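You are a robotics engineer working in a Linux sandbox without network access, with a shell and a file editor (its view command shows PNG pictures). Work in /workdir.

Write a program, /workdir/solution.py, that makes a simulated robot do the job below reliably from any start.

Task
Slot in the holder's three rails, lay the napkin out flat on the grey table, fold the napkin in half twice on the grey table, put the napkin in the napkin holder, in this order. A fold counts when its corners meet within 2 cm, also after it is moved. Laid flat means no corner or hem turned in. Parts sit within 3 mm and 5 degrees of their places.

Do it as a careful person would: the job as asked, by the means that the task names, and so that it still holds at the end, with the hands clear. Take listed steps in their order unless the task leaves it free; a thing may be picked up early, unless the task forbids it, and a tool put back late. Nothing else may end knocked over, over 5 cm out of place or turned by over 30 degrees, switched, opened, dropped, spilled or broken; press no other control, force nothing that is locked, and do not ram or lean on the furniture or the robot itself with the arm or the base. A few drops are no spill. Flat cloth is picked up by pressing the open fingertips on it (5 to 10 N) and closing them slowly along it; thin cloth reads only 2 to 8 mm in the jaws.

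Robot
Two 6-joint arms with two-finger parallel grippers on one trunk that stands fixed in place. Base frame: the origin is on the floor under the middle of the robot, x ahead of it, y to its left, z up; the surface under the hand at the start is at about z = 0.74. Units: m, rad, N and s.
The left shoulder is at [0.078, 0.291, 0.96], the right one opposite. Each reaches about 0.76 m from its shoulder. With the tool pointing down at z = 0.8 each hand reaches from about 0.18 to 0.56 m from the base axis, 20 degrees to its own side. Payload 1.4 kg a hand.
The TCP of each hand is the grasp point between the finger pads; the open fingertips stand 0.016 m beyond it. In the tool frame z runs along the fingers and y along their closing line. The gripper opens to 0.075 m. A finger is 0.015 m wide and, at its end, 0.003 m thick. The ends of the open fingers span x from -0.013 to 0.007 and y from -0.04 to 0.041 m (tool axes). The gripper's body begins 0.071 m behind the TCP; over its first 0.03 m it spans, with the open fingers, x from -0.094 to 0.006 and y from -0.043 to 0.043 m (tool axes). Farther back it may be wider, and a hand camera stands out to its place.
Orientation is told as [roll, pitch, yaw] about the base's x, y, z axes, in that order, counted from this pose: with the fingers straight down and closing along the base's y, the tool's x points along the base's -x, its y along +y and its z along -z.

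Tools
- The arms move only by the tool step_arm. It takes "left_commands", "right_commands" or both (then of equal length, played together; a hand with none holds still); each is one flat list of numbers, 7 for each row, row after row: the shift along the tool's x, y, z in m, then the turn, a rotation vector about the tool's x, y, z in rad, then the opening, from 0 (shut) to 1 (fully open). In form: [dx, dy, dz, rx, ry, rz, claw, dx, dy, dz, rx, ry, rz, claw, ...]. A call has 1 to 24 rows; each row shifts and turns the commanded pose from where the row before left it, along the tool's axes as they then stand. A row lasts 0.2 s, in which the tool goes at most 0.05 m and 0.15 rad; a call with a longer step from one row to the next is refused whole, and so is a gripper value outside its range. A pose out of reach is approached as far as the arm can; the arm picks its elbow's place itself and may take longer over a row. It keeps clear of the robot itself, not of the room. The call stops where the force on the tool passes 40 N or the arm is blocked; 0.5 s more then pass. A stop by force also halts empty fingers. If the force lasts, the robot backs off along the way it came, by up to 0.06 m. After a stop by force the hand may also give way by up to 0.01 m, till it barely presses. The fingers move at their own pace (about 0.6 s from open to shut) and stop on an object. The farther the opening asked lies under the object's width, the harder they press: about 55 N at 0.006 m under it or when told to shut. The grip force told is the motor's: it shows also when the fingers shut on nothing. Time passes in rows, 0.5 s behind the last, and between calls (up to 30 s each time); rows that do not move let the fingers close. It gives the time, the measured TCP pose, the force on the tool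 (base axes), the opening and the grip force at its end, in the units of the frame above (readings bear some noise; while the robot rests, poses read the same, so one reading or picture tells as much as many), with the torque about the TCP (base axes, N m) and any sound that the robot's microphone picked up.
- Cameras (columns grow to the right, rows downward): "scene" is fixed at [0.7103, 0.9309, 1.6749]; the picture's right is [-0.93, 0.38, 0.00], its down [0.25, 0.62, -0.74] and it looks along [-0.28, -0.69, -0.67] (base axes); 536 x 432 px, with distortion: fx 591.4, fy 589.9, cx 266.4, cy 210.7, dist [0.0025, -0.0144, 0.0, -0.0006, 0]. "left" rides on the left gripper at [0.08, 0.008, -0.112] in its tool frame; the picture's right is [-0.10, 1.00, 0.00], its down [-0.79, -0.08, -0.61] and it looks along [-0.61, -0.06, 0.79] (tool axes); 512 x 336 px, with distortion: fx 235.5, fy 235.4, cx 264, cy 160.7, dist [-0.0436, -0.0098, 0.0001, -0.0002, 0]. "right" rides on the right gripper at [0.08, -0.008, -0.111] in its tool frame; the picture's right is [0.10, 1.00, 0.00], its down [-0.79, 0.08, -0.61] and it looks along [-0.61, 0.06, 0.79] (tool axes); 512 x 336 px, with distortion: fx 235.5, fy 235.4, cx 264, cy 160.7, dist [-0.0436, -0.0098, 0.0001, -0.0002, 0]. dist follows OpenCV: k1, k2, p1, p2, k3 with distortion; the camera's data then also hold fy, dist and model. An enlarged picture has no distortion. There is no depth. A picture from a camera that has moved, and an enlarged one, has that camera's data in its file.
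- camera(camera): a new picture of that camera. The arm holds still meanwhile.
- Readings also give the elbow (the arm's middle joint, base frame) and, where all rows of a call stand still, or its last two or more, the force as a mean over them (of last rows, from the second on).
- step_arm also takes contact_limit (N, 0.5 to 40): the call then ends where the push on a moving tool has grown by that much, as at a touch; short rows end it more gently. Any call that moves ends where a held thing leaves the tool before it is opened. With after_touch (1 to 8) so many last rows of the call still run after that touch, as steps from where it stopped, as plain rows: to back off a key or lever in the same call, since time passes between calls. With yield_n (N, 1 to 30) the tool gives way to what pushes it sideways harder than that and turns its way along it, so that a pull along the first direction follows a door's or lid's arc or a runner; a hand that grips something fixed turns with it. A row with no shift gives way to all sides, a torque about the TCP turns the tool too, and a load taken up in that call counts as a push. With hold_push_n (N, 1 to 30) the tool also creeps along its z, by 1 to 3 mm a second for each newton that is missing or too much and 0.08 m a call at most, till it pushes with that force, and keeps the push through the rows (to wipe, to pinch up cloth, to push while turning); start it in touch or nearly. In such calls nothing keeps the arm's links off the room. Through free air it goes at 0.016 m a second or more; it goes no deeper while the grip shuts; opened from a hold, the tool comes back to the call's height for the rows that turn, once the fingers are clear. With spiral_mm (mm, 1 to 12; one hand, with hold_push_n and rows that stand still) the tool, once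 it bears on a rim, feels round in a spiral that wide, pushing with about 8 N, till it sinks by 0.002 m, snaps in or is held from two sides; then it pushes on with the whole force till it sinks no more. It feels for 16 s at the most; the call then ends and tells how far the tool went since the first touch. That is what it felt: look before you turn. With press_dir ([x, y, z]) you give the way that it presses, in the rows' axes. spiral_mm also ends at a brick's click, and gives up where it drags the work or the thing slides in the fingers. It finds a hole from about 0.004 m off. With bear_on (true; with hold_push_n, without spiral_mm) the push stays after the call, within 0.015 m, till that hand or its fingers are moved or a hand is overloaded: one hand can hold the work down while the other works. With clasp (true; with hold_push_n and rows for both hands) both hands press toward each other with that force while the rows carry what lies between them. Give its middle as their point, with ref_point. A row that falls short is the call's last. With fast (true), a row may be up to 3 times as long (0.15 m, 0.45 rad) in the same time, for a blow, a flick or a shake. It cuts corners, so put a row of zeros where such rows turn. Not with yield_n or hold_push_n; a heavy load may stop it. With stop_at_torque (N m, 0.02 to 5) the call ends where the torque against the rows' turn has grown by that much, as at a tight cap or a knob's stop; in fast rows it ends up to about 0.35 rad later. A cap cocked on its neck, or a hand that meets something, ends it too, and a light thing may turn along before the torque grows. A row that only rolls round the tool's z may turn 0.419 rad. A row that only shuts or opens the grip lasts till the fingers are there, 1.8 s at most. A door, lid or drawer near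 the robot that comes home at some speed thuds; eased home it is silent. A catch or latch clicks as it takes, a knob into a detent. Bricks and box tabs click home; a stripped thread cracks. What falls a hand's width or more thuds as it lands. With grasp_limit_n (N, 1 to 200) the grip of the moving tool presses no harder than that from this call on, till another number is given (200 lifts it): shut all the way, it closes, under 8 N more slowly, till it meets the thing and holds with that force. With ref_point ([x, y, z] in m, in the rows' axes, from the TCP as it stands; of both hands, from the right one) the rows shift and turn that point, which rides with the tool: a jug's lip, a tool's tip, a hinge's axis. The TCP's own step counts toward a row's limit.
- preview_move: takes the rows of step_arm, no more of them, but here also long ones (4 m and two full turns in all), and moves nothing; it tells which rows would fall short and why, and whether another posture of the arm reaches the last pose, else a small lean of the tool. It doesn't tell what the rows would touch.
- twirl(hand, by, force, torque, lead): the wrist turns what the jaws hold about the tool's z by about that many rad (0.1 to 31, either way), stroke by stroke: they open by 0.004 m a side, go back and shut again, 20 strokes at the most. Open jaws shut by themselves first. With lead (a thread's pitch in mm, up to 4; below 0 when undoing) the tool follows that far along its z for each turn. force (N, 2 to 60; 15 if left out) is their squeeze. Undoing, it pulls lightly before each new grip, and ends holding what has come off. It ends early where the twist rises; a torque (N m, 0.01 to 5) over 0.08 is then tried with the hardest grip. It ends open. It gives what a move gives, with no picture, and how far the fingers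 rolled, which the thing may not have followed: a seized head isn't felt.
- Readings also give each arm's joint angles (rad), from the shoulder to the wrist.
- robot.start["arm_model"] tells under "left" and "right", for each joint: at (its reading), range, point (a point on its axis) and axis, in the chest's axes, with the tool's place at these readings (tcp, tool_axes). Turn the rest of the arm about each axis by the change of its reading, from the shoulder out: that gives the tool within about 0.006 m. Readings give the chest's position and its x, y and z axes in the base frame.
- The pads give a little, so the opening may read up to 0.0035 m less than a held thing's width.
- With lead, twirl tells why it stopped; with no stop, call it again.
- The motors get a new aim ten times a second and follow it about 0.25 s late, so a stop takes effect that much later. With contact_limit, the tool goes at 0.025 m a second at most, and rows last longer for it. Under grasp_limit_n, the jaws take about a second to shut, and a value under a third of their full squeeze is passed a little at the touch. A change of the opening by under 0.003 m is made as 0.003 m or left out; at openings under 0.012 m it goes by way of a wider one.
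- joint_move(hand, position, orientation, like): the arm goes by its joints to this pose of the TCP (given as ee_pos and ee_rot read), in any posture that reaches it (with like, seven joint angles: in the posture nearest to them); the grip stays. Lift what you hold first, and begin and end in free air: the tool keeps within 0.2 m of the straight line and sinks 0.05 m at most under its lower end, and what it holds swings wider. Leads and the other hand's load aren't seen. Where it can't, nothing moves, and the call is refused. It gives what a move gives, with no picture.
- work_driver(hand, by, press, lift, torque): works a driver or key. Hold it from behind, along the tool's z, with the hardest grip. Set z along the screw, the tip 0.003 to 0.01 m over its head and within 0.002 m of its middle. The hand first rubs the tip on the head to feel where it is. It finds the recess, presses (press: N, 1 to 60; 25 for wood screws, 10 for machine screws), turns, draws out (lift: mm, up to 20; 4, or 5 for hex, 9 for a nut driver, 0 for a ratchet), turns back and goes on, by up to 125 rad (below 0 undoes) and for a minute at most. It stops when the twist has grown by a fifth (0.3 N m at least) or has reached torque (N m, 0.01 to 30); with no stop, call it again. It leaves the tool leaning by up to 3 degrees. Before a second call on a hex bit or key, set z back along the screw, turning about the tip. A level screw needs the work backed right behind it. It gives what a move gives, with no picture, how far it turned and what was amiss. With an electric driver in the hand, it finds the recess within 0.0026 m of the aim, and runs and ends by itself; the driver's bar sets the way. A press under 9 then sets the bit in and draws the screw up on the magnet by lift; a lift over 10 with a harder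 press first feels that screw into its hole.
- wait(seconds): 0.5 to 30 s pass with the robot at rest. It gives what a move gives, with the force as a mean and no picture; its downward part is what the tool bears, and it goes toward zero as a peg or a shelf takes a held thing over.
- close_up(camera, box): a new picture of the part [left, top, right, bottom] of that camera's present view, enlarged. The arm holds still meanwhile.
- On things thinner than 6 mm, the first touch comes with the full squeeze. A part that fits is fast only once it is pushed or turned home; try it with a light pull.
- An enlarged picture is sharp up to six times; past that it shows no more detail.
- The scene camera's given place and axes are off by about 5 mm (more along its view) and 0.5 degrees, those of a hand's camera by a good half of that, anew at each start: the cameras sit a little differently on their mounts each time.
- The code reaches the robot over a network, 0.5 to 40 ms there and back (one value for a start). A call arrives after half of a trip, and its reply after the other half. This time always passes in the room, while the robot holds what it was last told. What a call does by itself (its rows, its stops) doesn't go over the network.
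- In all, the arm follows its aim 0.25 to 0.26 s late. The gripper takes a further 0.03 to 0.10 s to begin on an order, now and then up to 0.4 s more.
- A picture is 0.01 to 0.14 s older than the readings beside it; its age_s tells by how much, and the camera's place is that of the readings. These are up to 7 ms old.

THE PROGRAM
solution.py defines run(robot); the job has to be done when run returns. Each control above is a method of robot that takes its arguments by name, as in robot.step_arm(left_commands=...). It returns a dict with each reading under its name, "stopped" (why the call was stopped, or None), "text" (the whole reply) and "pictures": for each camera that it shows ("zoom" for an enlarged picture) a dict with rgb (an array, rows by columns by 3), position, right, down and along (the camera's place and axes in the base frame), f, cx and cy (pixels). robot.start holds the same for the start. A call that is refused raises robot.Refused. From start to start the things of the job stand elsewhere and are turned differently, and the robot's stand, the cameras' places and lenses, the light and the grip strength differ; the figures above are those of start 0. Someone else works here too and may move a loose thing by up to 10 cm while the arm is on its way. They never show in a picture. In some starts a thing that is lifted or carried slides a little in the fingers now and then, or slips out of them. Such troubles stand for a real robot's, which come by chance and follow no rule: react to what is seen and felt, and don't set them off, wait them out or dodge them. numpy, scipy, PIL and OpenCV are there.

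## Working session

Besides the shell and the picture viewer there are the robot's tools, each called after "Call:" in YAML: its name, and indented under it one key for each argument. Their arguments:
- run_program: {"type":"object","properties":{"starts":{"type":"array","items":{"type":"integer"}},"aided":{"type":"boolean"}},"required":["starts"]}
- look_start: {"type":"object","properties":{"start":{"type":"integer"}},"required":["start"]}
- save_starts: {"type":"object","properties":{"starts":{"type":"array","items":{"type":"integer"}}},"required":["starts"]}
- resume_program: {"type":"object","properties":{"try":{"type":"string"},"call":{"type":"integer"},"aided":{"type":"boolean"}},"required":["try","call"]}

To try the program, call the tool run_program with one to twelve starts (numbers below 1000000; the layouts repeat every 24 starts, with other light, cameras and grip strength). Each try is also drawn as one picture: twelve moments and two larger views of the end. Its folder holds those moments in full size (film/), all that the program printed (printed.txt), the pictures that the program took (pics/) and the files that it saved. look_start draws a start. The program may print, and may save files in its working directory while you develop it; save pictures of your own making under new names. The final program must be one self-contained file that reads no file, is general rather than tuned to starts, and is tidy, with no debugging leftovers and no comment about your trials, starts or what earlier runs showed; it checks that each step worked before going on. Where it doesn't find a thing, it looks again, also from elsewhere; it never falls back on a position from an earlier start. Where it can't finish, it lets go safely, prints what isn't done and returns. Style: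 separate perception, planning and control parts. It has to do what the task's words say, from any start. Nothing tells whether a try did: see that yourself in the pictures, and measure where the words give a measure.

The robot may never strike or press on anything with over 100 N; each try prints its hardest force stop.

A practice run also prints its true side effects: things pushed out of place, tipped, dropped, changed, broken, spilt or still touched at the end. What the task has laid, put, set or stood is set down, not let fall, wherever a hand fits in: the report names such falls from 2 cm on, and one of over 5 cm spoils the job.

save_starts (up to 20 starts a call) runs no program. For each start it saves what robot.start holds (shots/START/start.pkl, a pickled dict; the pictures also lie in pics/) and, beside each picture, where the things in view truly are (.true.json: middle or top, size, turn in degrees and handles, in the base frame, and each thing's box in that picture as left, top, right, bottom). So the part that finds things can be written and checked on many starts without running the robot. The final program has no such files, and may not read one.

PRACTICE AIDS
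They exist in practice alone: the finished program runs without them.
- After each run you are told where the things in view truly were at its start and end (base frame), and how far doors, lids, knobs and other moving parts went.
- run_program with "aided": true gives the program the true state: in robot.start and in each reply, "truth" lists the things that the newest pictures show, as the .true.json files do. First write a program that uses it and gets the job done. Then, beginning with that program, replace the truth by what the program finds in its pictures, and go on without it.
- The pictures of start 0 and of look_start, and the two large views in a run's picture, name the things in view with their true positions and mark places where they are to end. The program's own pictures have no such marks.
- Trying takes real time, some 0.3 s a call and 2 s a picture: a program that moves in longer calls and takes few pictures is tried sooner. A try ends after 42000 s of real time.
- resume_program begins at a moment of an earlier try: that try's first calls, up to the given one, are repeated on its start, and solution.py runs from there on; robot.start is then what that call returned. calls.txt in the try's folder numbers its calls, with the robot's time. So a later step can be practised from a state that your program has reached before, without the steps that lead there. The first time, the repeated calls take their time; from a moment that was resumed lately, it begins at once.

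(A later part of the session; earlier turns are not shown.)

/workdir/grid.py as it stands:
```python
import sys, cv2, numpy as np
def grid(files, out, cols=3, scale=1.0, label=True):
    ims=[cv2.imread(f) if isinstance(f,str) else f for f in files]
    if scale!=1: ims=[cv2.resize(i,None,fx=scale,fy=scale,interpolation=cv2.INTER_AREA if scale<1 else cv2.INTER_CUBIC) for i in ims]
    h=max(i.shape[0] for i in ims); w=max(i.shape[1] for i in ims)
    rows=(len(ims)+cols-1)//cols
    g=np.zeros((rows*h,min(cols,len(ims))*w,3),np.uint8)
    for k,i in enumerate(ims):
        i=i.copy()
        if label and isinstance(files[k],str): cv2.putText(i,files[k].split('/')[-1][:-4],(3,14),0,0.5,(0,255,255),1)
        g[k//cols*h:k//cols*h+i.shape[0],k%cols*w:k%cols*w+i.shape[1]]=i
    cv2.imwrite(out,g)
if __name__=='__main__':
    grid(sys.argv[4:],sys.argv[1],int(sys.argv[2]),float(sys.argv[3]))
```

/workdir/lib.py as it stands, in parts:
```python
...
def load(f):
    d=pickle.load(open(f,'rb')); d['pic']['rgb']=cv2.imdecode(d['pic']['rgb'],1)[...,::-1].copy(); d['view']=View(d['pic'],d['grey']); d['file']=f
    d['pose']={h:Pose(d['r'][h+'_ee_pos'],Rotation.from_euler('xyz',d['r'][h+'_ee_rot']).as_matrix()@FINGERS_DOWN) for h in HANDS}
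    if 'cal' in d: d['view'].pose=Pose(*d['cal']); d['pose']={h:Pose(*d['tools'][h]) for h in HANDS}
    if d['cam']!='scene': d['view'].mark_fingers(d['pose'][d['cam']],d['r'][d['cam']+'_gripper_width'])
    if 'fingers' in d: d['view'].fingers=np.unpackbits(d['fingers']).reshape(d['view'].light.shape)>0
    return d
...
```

```bash
cd /workdir && cat parts/p60* parts/p70*
```

```text
# =============================================================================
# Control: the arms
# =============================================================================

class Halt(Exception):
    """A step that cannot be finished."""


class Arm:
    """One arm's readings and commands.

    goal is where the tool is meant to be. The pose that the robot is told, aim, leads it by
    what the joints' friction takes, and by what a wanted push on the work takes."""

    BEHIND = np.array([-10, -27, -13, -16, -15, -18]) * 1e-3
    AHEAD = np.array([10, 20, 15, 13, 15, 18]) * 1e-3
    PLAY = np.array([3.2, 1.1, 0.0, 1.6, 2.5, 3.7]) * 1e-3
    STIFFNESS = np.array([80.0, 80.0, 80.0, 10.0, 10.0, 10.0])

    def __init__(self, name, start):
        self.name, self.side = name, 1 if name == "left" else -1
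        chest = Pose(start["chest position"], np.array(start["chest axes"]).T)
        self.told = self.chain = Chain(start["arm_model"][name], chest)
        tool = Pose(start[name + "_ee_pos"], Rotation.from_euler("xyz", start[name + "_ee_rot"]).as_matrix() @ FINGERS_DOWN)
        self.told_mount = self.mount = tool.inverse() @ View(start["pictures"][name]).pose
        self.opening, self.lead = JAW_TRAVEL, np.zeros(6)
        self.read(start)
        self.restart()

    def read(self, reply):
        self.motors = np.array(reply[self.name + "_joint angles"])[Chain.MOVING]
        self.width = reply[self.name + "_gripper_width"]
        self.squeeze = reply[self.name + "_gripper_force"]

    def read_camera(self, camera):
        """Takes the joint angles from the pose that is told with a picture."""
        tool, slopes = self.told.jacobian(self.motors)
        error = tool.error_to(camera @ self.told_mount.inverse())
        self.motors = self.motors + np.linalg.lstsq(slopes, error, rcond=1e-3)[0]

    def calibrate(self, offsets, mount):
        self.chain = self.told.offset_by(offsets)
        self.mount = self.told_mount.turned(mount[3:]).shifted(mount[:3])
        self.goal = self.chain.forward(self.goal_q)

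    @property
    def q(self):
        return self.motors - self.PLAY * np.clip(self.lead / self.AHEAD, -1, 1)

    @property
    def pose(self):
        return self.chain.forward(self.q)

    def restart(self):
        """Takes the command to lie where the arm is."""
        self.aim_q, self.lead, self.push = self.motors, np.zeros(6), np.zeros(3)
        self.stay()

    def stay(self):
        """Makes the place that the arm has got to its goal."""
        self.goal_q, self.goal = self.q, self.pose

    def advance(self, q, push):
        """Moves the goal on to these joint angles, and gives the aim that brings the arm there."""
        self.lead = np.clip(self.lead + 5 * (q - self.goal_q), self.BEHIND, self.AHEAD)
        (self.goal, slopes), self.goal_q, self.push = self.chain.jacobian(q), q, push
        return q + self.lead + slopes[:3].T @ push / self.STIFFNESS

    def stand_free(self):
        """Takes in that the arm stands in free air: the robot's command lies no farther off than friction allows."""
        self.aim_q = self.q + np.clip(self.aim_q - self.q, 1.6 * self.BEHIND, 1.6 * self.AHEAD)

    def trim(self):
        """The aim that takes out what is left of the error in free air."""
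        error = self.goal_q - self.q
        lag = np.clip(self.aim_q - self.q, 1.6 * self.BEHIND, 1.6 * self.AHEAD)
        lead = np.where(error > 0, np.maximum(lag, 0.8 * self.AHEAD), np.minimum(lag, 0.8 * self.BEHIND))
        self.lead = np.where(np.abs(error) > 0.0015, lead, lag - error)
        return self.goal_q + self.lead

    @property
    def tip(self):
        return self.pose @ FINGERTIP

    @property
    def miss(self):
        return self.goal @ FINGERTIP - self.tip


class Way:
    """A waypoint: the tool's pose, the jaws' opening and the force to push with. None keeps the pose or opening."""

    def __init__(self, pose=None, opening=None, push=(0.0, 0.0, 0.0), swing=False):
        self.pose, self.opening, self.push, self.swing = pose, opening, np.array(push, float), swing


class Rig:
    """The robot's arms and cameras."""

    def __init__(self, robot):
        self.robot = robot
        self.arms = {name: Arm(name, robot.start) for name in HANDS}
        self.left, self.right = self.arms["left"], self.arms["right"]
        self.grey = {name: View(picture).grey for name, picture in robot.start["pictures"].items()}
        self.reply = robot.start

    def other(self, arm):
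        return self.left if arm is self.right else self.right

    def read(self, reply):
        self.reply = reply
        for arm in self.arms.values():
            arm.read(reply)

    def look(self, camera, box=None):
        if box is None:
            reply = self.robot.camera(camera=camera)
        else:
            reply = self.robot.close_up(camera=camera, box=[int(v) for v in box])
        picture = reply["pictures"][camera if box is None else "zoom"]
        view = View(picture, self.grey[camera])
        if camera in self.arms:
            arm = self.arms[camera]
            arm.read_camera(view.pose)
            view.pose = arm.pose @ arm.mount
            view.mark_fingers(arm.pose, arm.width)
        for arm in self.arms.values():
            if arm.name != camera:
                view.mark_balls(arm.chain.body(arm.q))
        record(self, camera, picture, reply, view)  #DEV
        return view

    def move(self, *legs, speed=0.035, settle=0.0, free=True, **options):
        """Runs legs, each a dict from arm to Way, the arms in step. speed is in metres a row.

        With settle, it corrects the end till it is that near. A move in free air that falls short
        is tried once more. Tells whether it ran to its end."""
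        tracks = {arm: [] for arm in self.arms.values() if any(arm in leg for leg in legs)}
        for number, leg in enumerate(legs):
            count = max(self.rows_for(arm, way, speed) for arm, way in leg.items())
            parts = np.arange(1, count + 1) / count
            if number == len(legs) - 1 and count > 1:
                parts = np.r_[parts[:-1], 1 - 0.3 / count, 1.0]
            for arm, track in tracks.items():
                track += self.track(arm, leg.get(arm, Way(push=arm.push)), parts)
        ends = {arm: Way(arm.goal, arm.opening) for arm in tracks}
        done = self.play(tracks, **options)
        if free and not done and not self.reply["stopped"]:
            done = self.move(ends, speed=speed, free=False)
        if done and settle:
            self.settle(list(tracks), settle)
        return done

    def go(self, arm, pose=None, opening=None, push=(0.0, 0.0, 0.0), swing=False, **options):
        return self.move({arm: Way(pose, opening, push, swing)}, **options)

    def shake(self, arms, shifts):
        """Jerks the arms through these shifts from where they are, one a row."""
        tracks = {}
        for arm in arms:
            home = arm.goal
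            tracks[arm] = [row for shift in shifts for row in self.track(arm, Way(home.shifted(shift)), [1.0])]
        return self.play(tracks, fast=True)

    def settle(self, arms, within, tries=3):
        for _ in range(tries):
            off = [arm for arm in arms if norm(arm.miss) > within or arm.goal.gap(arm.pose)[1] > 8 * within]
            if not off:
                return
            self.play({arm: [(arm.trim(), arm.opening)] for arm in off})

    @staticmethod
    def rows_for(arm, way, speed):
        q = arm.goal_q if way.pose is None else arm.chain.solve(way.pose, None if way.swing else arm.goal_q)[0]
        shift, turn = arm.goal.gap(arm.chain.forward(q))
        turn = max(turn, np.abs(q - arm.goal_q).max() * (1.0 if way.swing else 0.5))
        jaws = 0.0 if way.opening is None else abs(way.opening - arm.opening)
        return int(np.ceil(max(shift / speed, turn / min(0.13, 6 * speed), norm(way.push - arm.push) / 4,
                               jaws / speed if speed < 0.01 else 0.0, 0.5)))

    @staticmethod
    def track(arm, way, parts):
        """The aims and openings of one leg: straight, or by the joints if it is a swing."""
        begin, begin_q, push, opening = arm.goal, arm.goal_q, arm.push, arm.opening
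        end = begin if way.pose is None else way.pose
        end_q = arm.chain.solve(end)[0] if way.swing else None
        arm.opening = opening if way.opening is None else float(np.clip(way.opening, 0, JAW_TRAVEL))
        rows = []
        for part in parts:
            if way.swing:
                q = begin_q + part * (end_q - begin_q)
            else:
                q = arm.chain.solve(begin.toward(end, part), arm.goal_q)[0]
                if part == 1 and norm(arm.chain.forward(q) @ FINGERTIP - end @ FINGERTIP) > .004: log('UNREACHED', arm.name, end.p, arm.chain.forward(q).gap(end))  #DEV
            rows.append((arm.advance(q, push + part * (way.push - push)), opening + part * (arm.opening - opening)))
        return rows

    def play(self, tracks, **options):
        """Sends tracks of (aim, opening) as rows that keep to the robot's limits."""
        rows = {arm: [] for arm in tracks}
        last = {arm: arm.aim_q for arm in tracks}
        for aims in zip(*tracks.values()):
            gaps = [arm.told.forward(last[arm]).gap(arm.told.forward(q)) for arm, (q, _) in zip(tracks, aims)]
            count = int(np.ceil(max(max(shift / 0.047, turn / 0.143, 0.5) for shift, turn in gaps) / (3 if options.get("fast") else 1)))
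            for arm, (q, opening) in zip(tracks, aims):
                for before, after in zip(np.linspace(last[arm], q, count + 1), np.linspace(last[arm], q, count + 1)[1:]):
                    step = arm.told.forward(before).inverse() @ arm.told.forward(after)
                    rows[arm].append((after, [*step.p, *rotvec(step.R), opening / JAW_TRAVEL]))
                last[arm] = q
        for first in range(0, len(next(iter(rows.values()))), 24):
            chunks = {arm: rows[arm][first:first + 24] for arm in rows}
            self.read(self.robot.step_arm(**{arm.name + "_commands": [float(v) for _, row in chunk for v in row]
                                             for arm, chunk in chunks.items()}, **options))
            for arm, chunk in chunks.items():
                arm.aim_q = chunk[-1][0]
            trace(self, chunks)  #DEV
            if self.reply["stopped"]:
                for arm in chunks:
                    arm.restart()
                return False
            short = [arm for arm in chunks if arm.name + " hand out of reach" in self.reply["text"]]
            if short:
                for arm in chunks:
                    self.resync(arm)
                return False
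        return True

    def resync(self, arm):
        """Sets the robot's command to where the arm is, after rows that fell short."""
        arm.restart()
        try:
            self.read(self.robot.joint_move(hand=arm.name, position=self.reply[arm.name + "_ee_pos"],
                                            orientation=self.reply[arm.name + "_ee_rot"],
                                            like=self.reply[arm.name + "_joint angles"]))
            log('  RESYNC', arm.name, ((arm.aim_q - arm.motors) * 1000).round(), self.reply['time_s'], self.reply['text'][:200] if self.reply['stopped'] else '')  #DEV
        except self.robot.Refused:
            log('  RESYNC refused')  #DEV
            arm.stay()


# =============================================================================
# The job: looking round
# =============================================================================

class Bench:
    """The robot at the table: gets about, looks, and keeps track of the holder."""

    TRAVEL_Z = TABLE_Z + 0.11

    def __init__(self, robot):
        self.rig = Rig(robot)
        self.arms = list(self.rig.arms.values())
        self.calibration = None
        self.slotted = []

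    @property
    def holder(self):
        return self.calibration.holder

    @property
    def keep_out(self):
        """The part of the table's plan beyond the holder, where other pink things stand."""
        return TABLE_CHART.points(TABLE_Z)[..., 1] > self.holder.p[1] + BASE_HALF

    def travel(self, goals, opening=None, settle=0.0):
        """Takes the arms to these poses, rising clear of the table first and keeping clear of each other."""
        rise = {arm: Way(arm.goal.shifted((self.TRAVEL_Z - arm.tip[2]) * UP)) for arm in goals
                if arm.tip[2] < self.TRAVEL_Z - 0.03}
        joints = {arm: arm.chain.solve(rise[arm].pose, arm.goal_q)[0] if arm in rise else arm.goal_q for arm in self.arms}
        singly = [{arm: pose} for arm, pose in goals.items()]
        aside = {arm: rest_pose(arm) for arm in self.arms if arm in goals or arm.tip[2] > self.TRAVEL_Z - 0.03 and arm.opening > 0}
        routes = [[goals], singly, singly[::-1]] + [[{arm: pose}, goals] for arm, pose in aside.items()] + [[aside, goals]]
        best = (-np.inf, None)
        for route in routes:
            gap = route_clearance(joints, [{arm: arm.chain.solve(pose)[0] for arm, pose in stage.items()} for stage in route])
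            best = (gap, route) if gap > best[0] + 0.003 else best
            if gap > 0.025:
                break
        if best[0] < .025 or best[1] is not routes[0]: log(f'  ROUTE gap {best[0]:.3f}', [[a.name for a in s] for s in best[1]])  #DEV
        swings = [{arm: Way(pose, opening if arm in goals else None, swing=True) for arm, pose in stage.items()} for stage in best[1]]
        self.rig.move(*([rise] if rise else []), *swings, speed=0.04)
        for arm in goals:
            arm.stand_free()
        if settle:
            self.rig.settle(list(goals), settle)

    def rest(self, arms):
        away = {arm: rest_pose(arm) for arm in arms if norm(rest_pose(arm).p - arm.pose.p) > 0.03}
        if away:
            self.travel(away)

    def sight_holder(self, arm, view, anew=False):
        """Measures the holder in a hand's picture; anew, it may have been moved. Gives its pose in that picture, or None."""
        guess, score = spot_holder(view, self.holder)
        if score < 0.1:
            return None
        seen, agree, spread = fit_holder(view, guess, np.r_[[0.02] * 3, [0.08] * 3],
                                         rails=[guess @ place for place in self.slotted], pearls=PEARLS if anew else ())
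        log(f'  holder {arm.name} score {score:.2f} agree {agree}', len(DEBUG.get('pearls', ())))  #DEV
        if agree < (50 if anew else 90):
            return None
        if anew:
            self.calibration.forget_holder(seen)
        self.calibration.add_holder(arm, view, seen, spread)
        return seen

    def look_at_holder(self, arm, yaw=0.0):
        """Finds the holder again. Gives a picture of the whole of it, and its pose in that picture."""
        for turn in yaw + np.array([0.0, 0.0, 0.3, -0.3, 0.6]):
            pose = view_pose(arm, self.holder.p - 0.04 * direction(turn), turn, 0.36, 0.55)
            if pose is not None:
                self.travel({arm: pose}, JAW_TRAVEL)
                view, before = self.rig.look(arm.name), self.holder
                seen = self.sight_holder(arm, view, anew=True)
                if seen is not None and norm(self.holder.p - before.p) < 0.025:
                    return view, seen
        raise Halt("the holder was lost from sight")

    def find_holder(self):
        """Finds the holder, and learns from pictures of it where the hands truly are."""
        DEV['tag'] = 'cal'  #DEV
        self.rest(self.arms)
        holder, score = max((spot_holder(self.rig.look(camera)) for camera in ("scene",) + HANDS), key=lambda s: s[1])
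        if score < 0.15:
            raise Halt("the holder was not found")
        self.calibration = Calibration(self.arms, holder)
        for arm in (self.rig.right, self.rig.left):
            views = []
            for turn, height in ((0.0, 0.36), (1.3, 0.34), (0.7, 0.25), (-0.7, 0.25), (-1.4, 0.34)):
                pose = view_pose(arm, self.holder.p, heading(outward(arm, self.holder.p)) + turn * arm.side, height)
                if pose is not None:
                    self.travel({arm: pose})
                    views.append(self.rig.look(arm.name))
                    self.sight_holder(arm, views[-1])
            self.calibration.add_fingertips(arm, views)
            if arm is self.rig.right:
                self.rest([arm])
        log('CAL', (self.calibration.state * 1000).round(0))  #DEV

    def survey(self, near):
        """Looks at the napkin from both sides, and again where part of it was not seen."""
        rig, sights, napkin = self.rig, [], None
        goals = {arm: view_pose(arm, near + [0.0, 0.1 * arm.side, 0.0], -arm.side * np.pi / 2, 0.36, 0.5)
                 for arm in self.arms}
        for _ in range(5):
            goals = {arm: pose for arm, pose in goals.items() if pose is not None}
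            if not goals:
                break
            self.travel(goals, JAW_TRAVEL)
            sights += [Sight(rig.look(arm.name)) for arm in goals]
            napkin = Napkin(sights, self.keep_out)
            if not napkin.found or len(napkin.unseen) < 40:
                break
            gap = napkin.unseen[np.linalg.norm(napkin.unseen - napkin.unseen.mean(axis=0), axis=1).argmin()]
            arm = rig.left if gap[1] > 0.05 else rig.right
            self.rest([rig.other(arm)])
            goals = {arm: view_pose(arm, gap, heading(outward(arm, gap)), 0.35)}
        return napkin
```

```bash
cd /workdir && cat parts/p72* parts/p74* && cat exp.py && cat st.py plan.py
```

```text
# =============================================================================
# The job: handling cloth
# =============================================================================

def tilted(pose, angle):
    """The pose with one finger lowered and the other raised."""
    return pose.turned(angle * unit(np.cross(pose.R[:, 1], UP)), pose @ FINGERTIP)


class ClothHands:
    """Pinches, lifts and lays the napkin."""

    PRESS = 8.0
    HOLDS = 0.0006

    def __init__(self, bench):
        self.bench, self.rig = bench, bench.rig

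    def touch_down(self, poses):
        """Lowers the fingertips from just over the table onto it. Gives the poses at the height where they stand."""
        for depth in (0.007, 0.016):
            down = {arm: Way(pose.shifted(-depth * UP)) for arm, pose in poses.items()
                    if depth < 0.01 or arm.miss[2] > -0.0035}
            if down:
                self.rig.move(down, speed=0.012, free=False)
        for arm in poses:
            arm.stay()
        return {arm: tip_pose(arm.tip, pose.R) for arm, pose in poses.items()}

    def pinch(self, poses, opening, on_table=()):
        """Presses the open fingertips on the cloth, rocks them till both bear, and shuts them. Gives the arms that hold none."""
        rig = self.rig
        rig.move({arm: Way(pose.shifted(0.015 * UP), opening) for arm, pose in poses.items()}, speed=0.025, settle=0.002)
        standing = self.touch_down(poses)
        rig.move(*[{arm: Way(tilted(pose, 0.01 * part), push=-self.PRESS * UP) for arm, pose in standing.items()}
                   for part in (1.0, 1.1, -1.0, -1.1, 0.0, 0.1)], speed=0.05, free=False)
        for arm in poses:
            log('  pressed', arm.name, ((arm.tip - poses[arm] @ FINGERTIP) * 1000).round(1), 'tilt %.1f' % np.degrees(arm.pose.R[2, 1]))  #DEV
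            if arm in on_table:
                self.bench.calibration.add_touch(arm, TABLE_Z + 0.001)
            arm.stay()
        DEV['tag'] = 'low'; [rig.look(a.name) for a in poses]  #DEV
        for _ in range(2):
            if rig.move({arm: Way(opening=0.0, push=-0.9 * self.PRESS * UP) for arm in poses},
                        *[{arm: Way(push=-part * self.PRESS * UP) for arm in poses} for part in (0.85, 0.8)],
                        speed=0.009, free=False):
                break
        rig.move({arm: Way(arm.goal.shifted(0.012 * UP)) for arm in poses}, speed=0.012)
        DEV['tag'] = 'shut'; [rig.look(a.name) for a in poses]  #DEV
        log('  widths', {a.name: a.width for a in poses}, opening)  #DEV
        return [arm for arm in poses if arm.width < self.HOLDS]

    def let_go(self, arms, opening=0.04):
        self.rig.move({arm: Way(arm.goal.shifted(0.001 * UP), opening) for arm in arms},
                      *[{arm: Way(arm.goal.shifted(rise * UP)) for arm in arms} for rise in (0.002, 0.004)],
                      {arm: Way(backed_off(arm.goal.shifted(0.04 * UP), 0.04)) for arm in arms}, speed=0.025)

    def smooth_out(self, ways, opening):
        """Lets go on the table so that each hand's outer finger draws its pleat out along that hand's way."""
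        poses = {arm: tilted(arm.goal, -0.05 * np.sign(arm.goal.R[:, 1] @ way) - np.arcsin(arm.goal.R[2, 1])) for arm, way in ways.items()}
        standing = self.touch_down({arm: tip_pose(at_height(pose @ FINGERTIP, TABLE_Z + 0.002), pose.R) for arm, pose in poses.items()})
        DEV['tag'] = 'laid'; [self.rig.look(a.name) for a in ways]  #DEV
        self.rig.move({arm: Way(push=-2.5 * UP) for arm in ways},
                      *[{arm: Way(pose.shifted(part * opening / 2 * ways[arm]), min(part, 1.0) * opening, -2.5 * UP)
                         for arm, pose in standing.items()} for part in (0.3, 0.6, 0.9, 1.2, 1.35)], speed=0.03, free=False)
        DEV['tag'] = 'smoothed'; [self.rig.look(a.name) for a in ways]  #DEV
        for arm in ways:
            arm.stay()
        self.rig.move({arm: Way(arm.goal.shifted(0.015 * UP)) for arm in ways},
                      {arm: Way(backed_off(arm.goal.shifted(0.04 * UP), 0.04)) for arm in ways}, speed=0.025)

    @staticmethod
    def abreast(yaws, middle, across, span):
        """The leg that holds the hands so far apart about a middle; across points to the left hand."""
        lean = np.clip(4 * (0.28 - span), 0.0, 0.6)
        return {arm: Way(carry_pose(middle + arm.side * span / 2 * across, yaw, lean)) for arm, yaw in yaws.items()}

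    def stretch(self, yaws, middle, across, span, most):
        """Draws the hands apart till the cloth between them is taut. Gives that span."""
        left, right = self.rig.left, self.rig.right
        reached = (left.tip - right.tip) @ across
        while span < most:
            span, before = span + 0.02, reached
            self.rig.move(self.abreast(yaws, middle, across, span), speed=0.015, free=False)
            reached = (left.tip - right.tip) @ across
            log(f'  stretch {span:.3f} reached {reached:.3f}', left.width, right.width)  #DEV
            if reached < span - 0.02 or reached < min(span - 0.008, before + 0.011):
                break
        return reached


class Spreader:
    """Lays the napkin out flat: takes two corners, lets it hang from them and draws it down on the table."""

    HANG = 0.33

    def __init__(self, bench):
        self.bench, self.rig, self.hands = bench, bench.rig, ClothHands(bench)

    def aim(self, grips):
        """Hovers over the grips and finds their tips again from close by."""
        self.bench.travel({grip.arm: backed_off(grip.pose) for grip in grips}, JAW_TRAVEL)
        DEV['tag'] = 'hover'  #DEV
        for grip in grips:
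            sight = Sight(self.rig.look(grip.arm.name))
            region = np.linalg.norm(TABLE_CHART.points(TABLE_Z) - grip.point, axis=-1) < 0.06
            near = [corner for corner in sight.corners(region)
                    if norm(corner.point - grip.corner.point) < 0.035 and corner.inward @ grip.corner.inward > 0.6]
            corner = min(near, key=lambda c: c.flaw + 50 * norm(c.point - grip.corner.point), default=None)
            if corner is not None and corner.flaw < 3.5:
                log('  re-aim', grip.arm.name, ((corner.point - grip.corner.point) * 1000).round(), f'{grip.corner.flaw:.1f} -> {corner.flaw:.1f}')  #DEV
                corner.flaw = min(corner.flaw, grip.corner.flaw)
                grip.corner = corner
            grip.place(sight.cloth | ~sight.known & region, self.bench.holder)

    def take(self, grips):
        """Pinches the cloth at the grips. Gives those that hold none."""
        for tilt in (0.0, 0.02, -0.02, 0.0):
            self.aim(grips)
            empty = self.hands.pinch({grip.arm: tilted(grip.pose, tilt) for grip in grips}, grips[0].opening,
                                     [grip.arm for grip in grips if grip.corner.flaw < 1.8])
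            grips = [grip for grip in grips if grip.arm in empty]
            if not grips:
                break
            for grip in grips:
                grip.opening += 0.004
        return grips

    def tow(self, grip):
        """Draws the napkin out by one corner, along the table. Gives where it then lies."""
        holder, arm = self.bench.holder.p, grip.arm
        first, last = holder[1] - 0.2, holder[1] - 0.56
        first, last = (first, last) if arm is self.rig.right else (max(last, -0.25), first)
        x, yaw = max(holder[0] - 0.09, 0.42), tool_yaw(grip.pose)
        self.bench.rest([self.rig.other(arm)])
        self.rig.move(*[{arm: Way(carry_pose(tip, yaw))} for tip in (
            at_height(grip.point, TABLE_Z + 0.15), [x, first, TABLE_Z + self.HANG], [x, last, TABLE_Z + 0.015])], speed=0.03)
        self.hands.let_go([arm])
        return np.array([x, (first + last) / 2, TABLE_Z])

    def lift(self, grips, top):
        """Lifts both grips till the hem hangs across at top, and draws it taut. Gives the hands' yaws and span."""
        rig, hands, across = self.rig, self.hands, direction(np.pi / 2)
        begin = {grip.arm: tool_yaw(grip.pose) for grip in grips}
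        yaws = {grip.arm: begin[grip.arm] + wrap(heading(-grip.arm.side * across) - heading(grip.hem)) for grip in grips}
        line, middle = rig.left.tip - rig.right.tip, at_height((rig.left.tip + rig.right.tip) / 2, TABLE_Z + 0.12)
        span = min(norm(line), NAPKIN_SIDE - 0.04)
        rig.move({arm: Way(arm.goal.shifted(0.08 * UP)) for arm in yaws},
                 *[hands.abreast({arm: begin[arm] + part * (yaws[arm] - begin[arm]) for arm in yaws}, middle + part * (top - middle),
                                 direction(heading(line) + part * wrap(np.pi / 2 - heading(line))), span + part * max(0.0, 0.18 - span))
                   for part in (0.25, 0.5, 0.75, 1.0)], speed=0.03)
        return yaws, hands.stretch(yaws, top, across, max(span, 0.18), 0.42)

    def hang_and_lay(self, grips):
        """Lets the napkin hang from both grips and lays it down, trailing behind them. Gives where the grips end."""
        rig, hands, holder = self.rig, self.hands, self.bench.holder.p
        neat = all(grip.at_corner for grip in grips)
        away = not neat or sum(np.cross(grips[0].toward, grip.corner.inward)[2] for grip in grips) < 0
        way, across = direction(0.0 if away else np.pi), direction(np.pi / 2)
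        near, left_y = max(holder[0] - 0.275, 0.225), holder[1] - BASE_HALF - 0.025
        top = np.array([0.28 if away else near + 0.37, left_y - NAPKIN_SIDE / 2, TABLE_Z + self.HANG])
        yaws, span = self.lift(grips, top)
        DEV['tag'] = 'hang'; rig.look('scene'); napkin_truth(f'hang span {span:.3f} away {away} neat {neat} yaws {np.round(list(yaws.values()), 2)}')  #DEV
        end = np.array([near + (0.3 if away else 0.06), left_y - max(NAPKIN_SIDE, span + 0.025) / 2, TABLE_Z + 0.012])
        low = end + 0.012 * UP - 0.015 * way
        rig.move(*[hands.abreast(yaws, top + part * (low - top), across, span) for part in np.linspace(0.2, 1, 5)],
                 hands.abreast(yaws, end, across, span), speed=0.025, free=False)
        hands.smooth_out({arm: way for arm in yaws}, 0.05)
        return [end + 0.045 * way + side * (span / 2 + 0.01) * across for side in (1, -1)], end - 0.11 * way
def run(robot):
    DEV['limit']=900; DEV['truth']=robot.start.get('truth')
    b=Bench(Counted(robot)); rig=b.rig; b.find_holder(); f=RailFitter(b); a=rig.left
    checkpoint(b,'cal'); k=start_number()
    try: f.fit_all(); log('RAIL done')
    except Halt as e: log('RAIL halt',e)
    except KeyboardInterrupt: return log('RAIL watchdog')
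    b.rest(b.arms); checkpoint(b,'rails')
import sys,glob,re
for d in sorted(glob.glob('runs/'+sys.argv[1])):
    out=[]
    for l in open(d+'/log.txt'):
        if l.startswith('NAPKIN round'): out.append('\n  R'+l.split()[2]+' '+re.search(r'open (\S+)',l)[1]+' '+re.sub(r'[. ]+',',',l.split('sides [')[1].strip()[:-2]))
        elif l.startswith('GRIPS'): out.append(' G'+str([(x[1],x[2]) for x in eval(l[5:])]).replace(' ',''))
        elif l.startswith('NAPKIN hang'): w=l.split(); out.append(f' span{w[3]} {"away" if w[5]=="True" else "toward"}')
        elif l.startswith('  widths'): out.append(' w'+'/'.join(f'{v*1000:.0f}' for v in eval(l[8:l.index('}')+1]).values()))
        elif l.startswith(('TOW','SHORT','TAKE','FIX','FOLD','DONE')): out.append(' '+l.split()[0])
        elif 'TEXT' in l and 'left the tool' not in l: out.append(' !'+('body' if 'body' in l else 'other' if 'other arm' in l else 'blocked' if 'blocked' in l else 'force' if 'force' in l else 'joint'))
    print(d[5:],''.join(out))
# python3 plan.py runglob tagprefix [cols] : top-down mosaics of the surveys
from lib import *
import itertools
os.system('rm -f view/a.png'); ims=[]; cols=int(sys.argv[3]) if len(sys.argv)>3 else 4; cell=float(sys.argv[4]) if len(sys.argv)>4 else .0015
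for run in sorted(sum([glob.glob('runs/'+g) for g in sys.argv[1].split(',')],[])):
    R=[]
    for f in sorted(glob.glob(run+'/rec/*.pkl')):
        d=pickle.load(open(f,'rb'))
        if d['cam']!='scene' and any(d['tag'].startswith(t) for t in sys.argv[2].split(',')): R.append((int(f[-7:-4]),d['tag'],f))
    groups=[]
    for n,t,f in R:
        if groups and groups[-1][-1][1]==t and n-groups[-1][-1][0]<=1: groups[-1].append((n,t,f))
        else: groups.append([(n,t,f)])
    for g in groups:
        D=[load(f) for _,_,f in g]; S=[Sight(d['view']) for d in D]; ko=np.zeros(TABLE_CHART.shape,bool); n=Napkin(S)
        c=n.centre if n.found else np.array([.42,-.1,0]); ch=Chart(c-.24,c+.24,cell); P=ch.points(TABLE_Z+.001)
        best=np.full(ch.shape,np.inf); im=np.zeros(ch.shape+(3,),np.uint8)
        for d in D:
            v=d['view']; px=v.project(P); dist=np.linalg.norm(P-v.pose.p,axis=-1); dist[~v.shows(px)|(v.sample(v.fingers,px)>0)|((P-v.pose.p)@v.pose.R[:,2]<.6*dist)]=np.inf
            m=dist<best; best[m]=dist[m]; im[m]=np.dstack([v.sample(v.rgb[...,k],px) for k in (2,1,0)])[m]
        im=np.clip(im*(150/max(np.median(im[np.isfinite(best)]),60)),0,255).astype(np.uint8)
        T=[t for d in D for t in (d['truth'] or []) if t['name']=='napkin']
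        if T:
            for p in np.array(T[0]['own_corners']): dots(im,ch.index(p)[::-1],(0,255,0),1,2)
        im=im[::-1,::-1].copy(); text(im,f"{run.split('start')[-1]}:{g[0][0]} {g[0][1]} {T[0]['lies_open'] if T else ''}"); ims.append(im)
grid(ims,'view/a.png',cols); print(len(ims))
```

```bash
cd /workdir && cat lib.py ed.py sheet.py build.py; cat parts/p24*; grep CHECKPOINT runs/020_start24/log.txt runs/021_*/log.txt | head -60; ls runs/020_start24
```

```text
import glob,pickle,json,sys,time,os
src=''.join(open(f).read() for f in sorted(glob.glob('/workdir/parts/p[0-9]*.py')))
exec(compile(src,'all_parts','exec'))
from grid import grid
np.set_printoptions(precision=4, suppress=True, linewidth=170)
def big(v,s=1): return cv2.resize(v.rgb[...,::-1].copy(),None,fx=s,fy=s,interpolation=cv2.INTER_CUBIC)
def dots(im,P,col,s=1,r=1):
    for p in np.reshape(P,(-1,2)): cv2.circle(im,tuple((((p+.5)*s-.5)*16).astype(int)),int(r*16),col,-1,cv2.LINE_AA,4)
def text(im,t,y=14): cv2.putText(im,t,(3,y),0,0.5,(0,0,0),3); cv2.putText(im,t,(3,y),0,0.5,(0,255,255),1)
def load(f):
    d=pickle.load(open(f,'rb')); d['pic']['rgb']=cv2.imdecode(d['pic']['rgb'],1)[...,::-1].copy(); d['view']=View(d['pic'],d['grey']); d['file']=f
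    d['pose']={h:Pose(d['r'][h+'_ee_pos'],Rotation.from_euler('xyz',d['r'][h+'_ee_rot']).as_matrix()@FINGERS_DOWN) for h in HANDS}
    if 'cal' in d: d['view'].pose=Pose(*d['cal']); d['pose']={h:Pose(*d['tools'][h]) for h in HANDS}
    if d['cam']!='scene': d['view'].mark_fingers(d['pose'][d['cam']],d['r'][d['cam']+'_gripper_width'])
    if 'fingers' in d: d['view'].fingers=np.unpackbits(d['fingers']).reshape(d['view'].light.shape)>0
    return d
def recs(run): return [load(f) for f in sorted(glob.glob(f'/workdir/runs/{run}/rec/*.pkl'))]
def shot(k):
    return pickle.load(open(f'/workdir/shots/{k}/start.pkl','rb')), json.load(open(f'/workdir/shots/{k}/pics/000_scene.true.json'))['things']
import glob
def sub(p,a,b,n=1):
    p=glob.glob(f'/workdir/parts/{p}*.py')[0] if not p.endswith('.py') else p
    s=open(p).read(); assert s.count(a)>=1,(p,a); assert n==0 or s.count(a)==n,(p,a,s.count(a)); open(p,'w').write(s.replace(a,b))
def cut(p,a,b,new=''):
    """replace from marker a up to (not including) marker b (None = end of file)"""
    p=glob.glob(f'/workdir/parts/{p}*.py')[0] if not p.endswith('.py') else p
    s=open(p).read(); i=s.index(a); j=len(s) if b is None else s.index(b,i+1); open(p,'w').write(s[:i]+new+s[j:])
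# python3 sheet.py run cols scale [first last | cam= | tag=] : contact sheet of recorded pictures
from lib import *
runs=sorted(glob.glob('/workdir/runs/'+sys.argv[1])); cols=int(sys.argv[2]); sc=float(sys.argv[3]); sel=sys.argv[4:]
os.system('rm -f view/a.png'); ims=[]
for run in runs:
    for f in sorted(glob.glob(run+'/rec/*.pkl')):
        n=int(f[-7:-4]); d=pickle.load(open(f,'rb')); ok=True
        for s in sel:
            if s.startswith('cam='): ok&=d['cam'] in s[4:].split(',')
            elif s.startswith('tag='): ok&=any(d['tag'].startswith(t) for t in s[4:].split(','))
            elif '-' in s: a,b=s.split('-'); ok&=int(a)<=n<=int(b)
            else: ok&=n in map(int,s.split(','))
        if not ok: continue
        im=cv2.imdecode(d['pic']['rgb'],1); im=cv2.resize(im,None,fx=sc,fy=sc,interpolation=cv2.INTER_AREA if sc<1 else cv2.INTER_CUBIC)
        text(im,f"{run.split('start')[-1]}:{n} {d['cam'][0]} {d['tag']}"); ims.append(im)
grid(ims,'view/a.png',cols); print(len(ims))
import sys,glob,re
src=''.join(open(f).read() for f in sorted(glob.glob('/workdir/parts/p[0-9]*.py')))
if len(sys.argv)>1 and sys.argv[1]!='final':
    for a in sys.argv[1:]: src+='\n'+open(a).read()
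else:
    src=''.join(l for l in src.splitlines(True) if not l.rstrip().endswith('#DEV'))
open('/workdir/solution.py','w').write(src); compile(src,'solution.py','exec'); print(len(src.splitlines()),'lines')


# =============================================================================
# Perception: where the hands truly are
# =============================================================================

def find_fingertips(views, predicted):
    """The pixels of the fingertips, in pictures of one hand camera with the same opening. None if they don't show."""
    light, tips = np.max([view.light for view in views], axis=0), []
    for u, v in np.round(predicted).astype(int):
        window = np.exp(cv2.resize(light[v - 16:v + 17, u - 16:u + 17], None, fx=4, fy=4, interpolation=cv2.INTER_CUBIC))
        finger, behind = np.percentile(window, 5), np.median(window[:20])
        labels = ndimage.label(window < (finger + min(behind, 1.0)) / 2)[0]
        if finger > 0.7 * behind or not labels[-1].any():
            return None
        rows, columns = np.nonzero(labels == np.bincount(labels[-1][labels[-1] > 0]).argmax())
        top = rows <= rows.min() + 8
        if rows.min() == 0 or np.ptp(columns[top]) > 40:
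            return None
        tips.append([u - 16.5 + (columns[top].mean() + 0.5) / 4, v - 16.5 + (rows.min() + 0.5) / 4])
    return np.array(tips)


class Calibration:
    """A Kalman filter over the holder's place and each arm's joint offsets and camera mount.

    The joints' readings are off by some degrees. Pictures of the holder tell by how much."""

    JOINT_NOISE = np.array([3, 3, 2, 4, 4, 5]) * 1e-3
    PIXEL_NOISE = 3.0

    def __init__(self, arms, holder):
        self.part = {arm: slice(3 + 12 * i, 15 + 12 * i) for i, arm in enumerate(arms)}
        self.state = np.r_[holder.p[:2], holder.yaw, np.zeros(24)]
        self.spread = np.diag(np.r_[0.03, 0.03, 0.1, np.tile([0.012] + [0.035] * 5 + [0.0025] * 3 + [0.004] * 3, 2)] ** 2)
        for arm in arms:
            slopes = np.zeros((3, len(self.state)))
            slopes[:, self.part[arm]][:, :6] = arm.chain.jacobian(arm.q)[1][:3]
            self.update(np.zeros(3), slopes, 0.008 ** 2 * np.eye(3))

    @property
    def holder(self):
        return flat_pose(at_height(self.state, TABLE_Z), self.state[2])

    def update(self, error, slopes, noise, gate=np.inf):
        inverse = np.linalg.inv(slopes @ self.spread @ slopes.T + noise)
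        log(f'  cal chi {error @ inverse @ error:.1f} err', (error * 1000).round(1))  #DEV
        if error @ inverse @ error > gate:
            return False
        gain = self.spread @ slopes.T @ inverse
        self.state = self.state + gain @ error
        self.spread = self.spread - gain @ slopes @ self.spread
        for arm, part in self.part.items():
            arm.calibrate(self.state[part][:6], self.state[part][6:])
        return True

    def forget_holder(self, holder):
        """Starts the holder's place anew, for it has been moved."""
        self.state[:3] = *holder.p[:2], holder.yaw
        self.spread[:3], self.spread[:, :3] = 0.0, 0.0
        self.spread[:3, :3] = np.diag(np.square([0.03, 0.03, 0.1]))

    def add_holder(self, arm, view, seen, spread):
        """Takes in the holder's pose as seen in a picture of that arm. Tells whether it agrees with the rest."""
        tool, joints = arm.chain.jacobian(arm.q, arm.mount.p)
        camera = tool @ arm.mount
        slopes = np.zeros((6, len(self.state)))
        slopes[:, self.part[arm]] = np.c_[joints, np.kron(np.eye(2), tool.R)]
        slopes[[0, 1, 5], [0, 1, 2]] = -1
        slopes[:3, 2] = -np.cross(UP, camera.p - self.holder.p)
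        noise = self.PIXEL_NOISE ** 2 * spread + joints @ np.diag(self.JOINT_NOISE ** 2) @ joints.T
        return self.update(camera.error_to(self.holder @ seen.inverse() @ view.pose), slopes, noise, gate=40)

    def add_touch(self, arm, height):
        """Takes in that the arm's fingertips stand at this height."""
        tool, joints = arm.chain.jacobian(arm.q, FINGERTIP)
        slopes = np.zeros((1, len(self.state)))
        slopes[0, self.part[arm]][:6] = joints[2]
        self.update(np.array([height - (tool @ FINGERTIP)[2]]), slopes, 0.002 ** 2 * np.eye(1), gate=20)

    def add_fingertips(self, arm, views):
        """Takes in where the open fingertips show in the arm's camera."""
        tips = np.array([[0.0055, side * (arm.width / 2 + 0.0027), FINGERTIP[2]] for side in (-1, 1)])

        def pixels(change):
            return views[0].placed(arm.mount.turned(change[3:]).shifted(change[:3])).project(tips).ravel()

        predicted = pixels(np.zeros(6))
        found = find_fingertips(views, predicted.reshape(2, 2))
        if found is not None:
            slopes = np.zeros((4, len(self.state)))
            slopes[:, self.part[arm]][:, 6:] = np.array([(pixels(1e-5 * axis) - predicted) / 1e-5 for axis in np.eye(6)]).T
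            self.update(found.ravel() - predicted, slopes, np.eye(4), gate=25)
runs/020_start24/log.txt:CHECKPOINT hang call 126
runs/020_start24/log.txt:CHECKPOINT low call 131
runs/020_start24/log.txt:CHECKPOINT end call 142
runs/021_start24/log.txt:CHECKPOINT r0 call 28
runs/021_start24/log.txt:CHECKPOINT r1 call 57
runs/021_start24/log.txt:CHECKPOINT r2 call 85
runs/021_start24/log.txt:CHECKPOINT r3 call 117
runs/021_start24/log.txt:CHECKPOINT r4 call 147
runs/021_start24/log.txt:CHECKPOINT r5 call 190
runs/021_start25/log.txt:CHECKPOINT r0 call 28
runs/021_start25/log.txt:CHECKPOINT r1 call 64
runs/021_start25/log.txt:CHECKPOINT r2 call 97
runs/021_start25/log.txt:CHECKPOINT r3 call 130
runs/021_start25/log.txt:CHECKPOINT r4 call 165
runs/021_start25/log.txt:CHECKPOINT r5 call 194
runs/021_start30/log.txt:CHECKPOINT r0 call 28
runs/021_start30/log.txt:CHECKPOINT r1 call 65
runs/021_start30/log.txt:CHECKPOINT r2 call 97
runs/021_start30/log.txt:CHECKPOINT r3 call 131
runs/021_start30/log.txt:CHECKPOINT r4 call 164
runs/021_start30/log.txt:CHECKPOINT r5 call 195
runs/021_start31/log.txt:CHECKPOINT r0 call 28
runs/021_start31/log.txt:CHECKPOINT r1 call 62
runs/021_start31/log.txt:CHECKPOINT r2 call 123
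runs/021_start31/log.txt:CHECKPOINT r3 call 158
runs/021_start31/log.txt:CHECKPOINT r4 call 190
runs/021_start31/log.txt:CHECKPOINT r5 call 223
runs/021_start34/log.txt:CHECKPOINT r0 call 28
runs/021_start34/log.txt:CHECKPOINT r1 call 57
runs/021_start34/log.txt:CHECKPOINT r2 call 93
runs/021_start34/log.txt:CHECKPOINT r3 call 124
runs/021_start34/log.txt:CHECKPOINT r4 call 157
runs/021_start34/log.txt:CHECKPOINT r5 call 188
runs/021_start39/log.txt:CHECKPOINT r0 call 28
runs/021_start39/log.txt:CHECKPOINT r1 call 65
runs/021_start39/log.txt:CHECKPOINT r2 call 94
runs/021_start39/log.txt:CHECKPOINT r3 call 139
runs/021_start39/log.txt:CHECKPOINT r4 call 179
runs/021_start39/log.txt:CHECKPOINT r5 call 208
runs/021_start41/log.txt:CHECKPOINT r0 call 28
runs/021_start41/log.txt:CHECKPOINT r1 call 66
runs/021_start41/log.txt:CHECKPOINT r2 call 100
runs/021_start41/log.txt:CHECKPOINT r3 call 131
runs/021_start41/log.txt:CHECKPOINT r4 call 159
runs/021_start41/log.txt:CHECKPOINT r5 call 189
runs/021_start44/log.txt:CHECKPOINT r0 call 28
runs/021_start44/log.txt:CHECKPOINT r1 call 60
runs/021_start44/log.txt:CHECKPOINT r2 call 90
runs/021_start44/log.txt:CHECKPOINT r3 call 118
runs/021_start44/log.txt:CHECKPOINT r4 call 147
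runs/021_start44/log.txt:CHECKPOINT r5 call 200
calls.txt
ck_end.pkl
ck_hang.pkl
ck_low.pkl
film
film.png
log.txt
pics
printed.txt
rec
solution.py
```

```bash
cd /workdir && python plan.py '020_start24' '' 4 0.002 2>&1 | tail -3; grep -h NAPKIN runs/020_start24/log.txt; python - <<'E'
import pickle,glob
d=pickle.load(open(sorted(glob.glob('runs/020_start24/rec/*.pkl'))[-1],'rb'))
print(d['truth'])
E
```

```text
9
NAPKIN begin open 0.87 top 0.754 [[360, 77, 741], [624, 71, 741], [624, -245, 742], [371, -234, 741]] sides [311. 264. 316. 253.]
NAPKIN hang open 0.12 top 1.131 [[642, 92, 1087], [676, 77, 845], [652, -237, 836], [635, -232, 1121]] sides [326. 245. 315. 286.]
NAPKIN shaken open 0.11 top 1.113 [[645, 97, 1075], [673, 90, 830], [648, -227, 816], [638, -230, 1102]] sides [328. 247. 318. 286.]
NAPKIN end open 0.98 top 0.756 [[241, 97, 743], [566, 93, 753], [576, -228, 749], [277, -232, 741]] sides [331. 325. 321. 299.]
[{'name': 'rhinestone rail', 'centre': [0.286, 0.281, 0.752], 'size': [0.208, 0.012, 0.024], 'yaw': -99.0, 'tilt': 0, 'foot_top_z': [0.74, 0.764]}, {'name': 'rhinestone rail', 'centre': [0.338, 0.253, 0.752], 'size': [0.208, 0.012, 0.024], 'yaw': 87.0, 'tilt': 0, 'foot_top_z': [0.74, 0.764]}, {'name': 'rhinestone rail', 'centre': [0.372, 0.257, 0.752], 'size': [0.208, 0.012, 0.024], 'yaw': -89.0, 'tilt': 0, 'foot_top_z': [0.74, 0.764]}, {'name': 'napkin', 'centre': [0.411, -0.069, 0.741], 'corners': [[0.241, 0.097, 0.743], [0.277, -0.232, 0.741], [0.576, -0.228, 0.749], [0.566, 0.093, 0.753]], 'top_z': 0.756, 'own_corners': [[0.241, 0.097, 0.743], [0.566, 0.093, 0.753], [0.576, -0.228, 0.749], [0.277, -0.232, 0.741]], 'lies_open': 0.98}, {'name': 'grey table', 'top': [0.595, -0.02, 0.74], 'size': [2.41, 0.69], 'yaw': -90.0}, {'name': 'napkin holder',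 'top': [0.54, 0.255, 0.748], 'size': [0.208, 0.208], 'yaw': -90.0}, {'name': 'napkin holder', 'centre': [0.54, 0.255, 0.766], 'size': [0.254, 0.254, 0.052], 'yaw': -90.0, 'tilt': 0, 'foot_top_z': [0.74, 0.792]}, {'name': 'red tape gun', 'centre': [0.449, -0.526, 0.769], 'size': [0.307, 0.125, 0.058], 'yaw': 10.0, 'tilt': 0, 'foot_top_z': [0.74, 0.798], 'handles': [[0.36, -0.559, 0.769]]}, {'name': 'little drawer', 'centre': [0.499, 0.465, 0.755], 'size': [0.088, 0.115, 0.031], 'yaw': -90.0, 'tilt': 0, 'foot_top_z': [0.74, 0.771]}]
```

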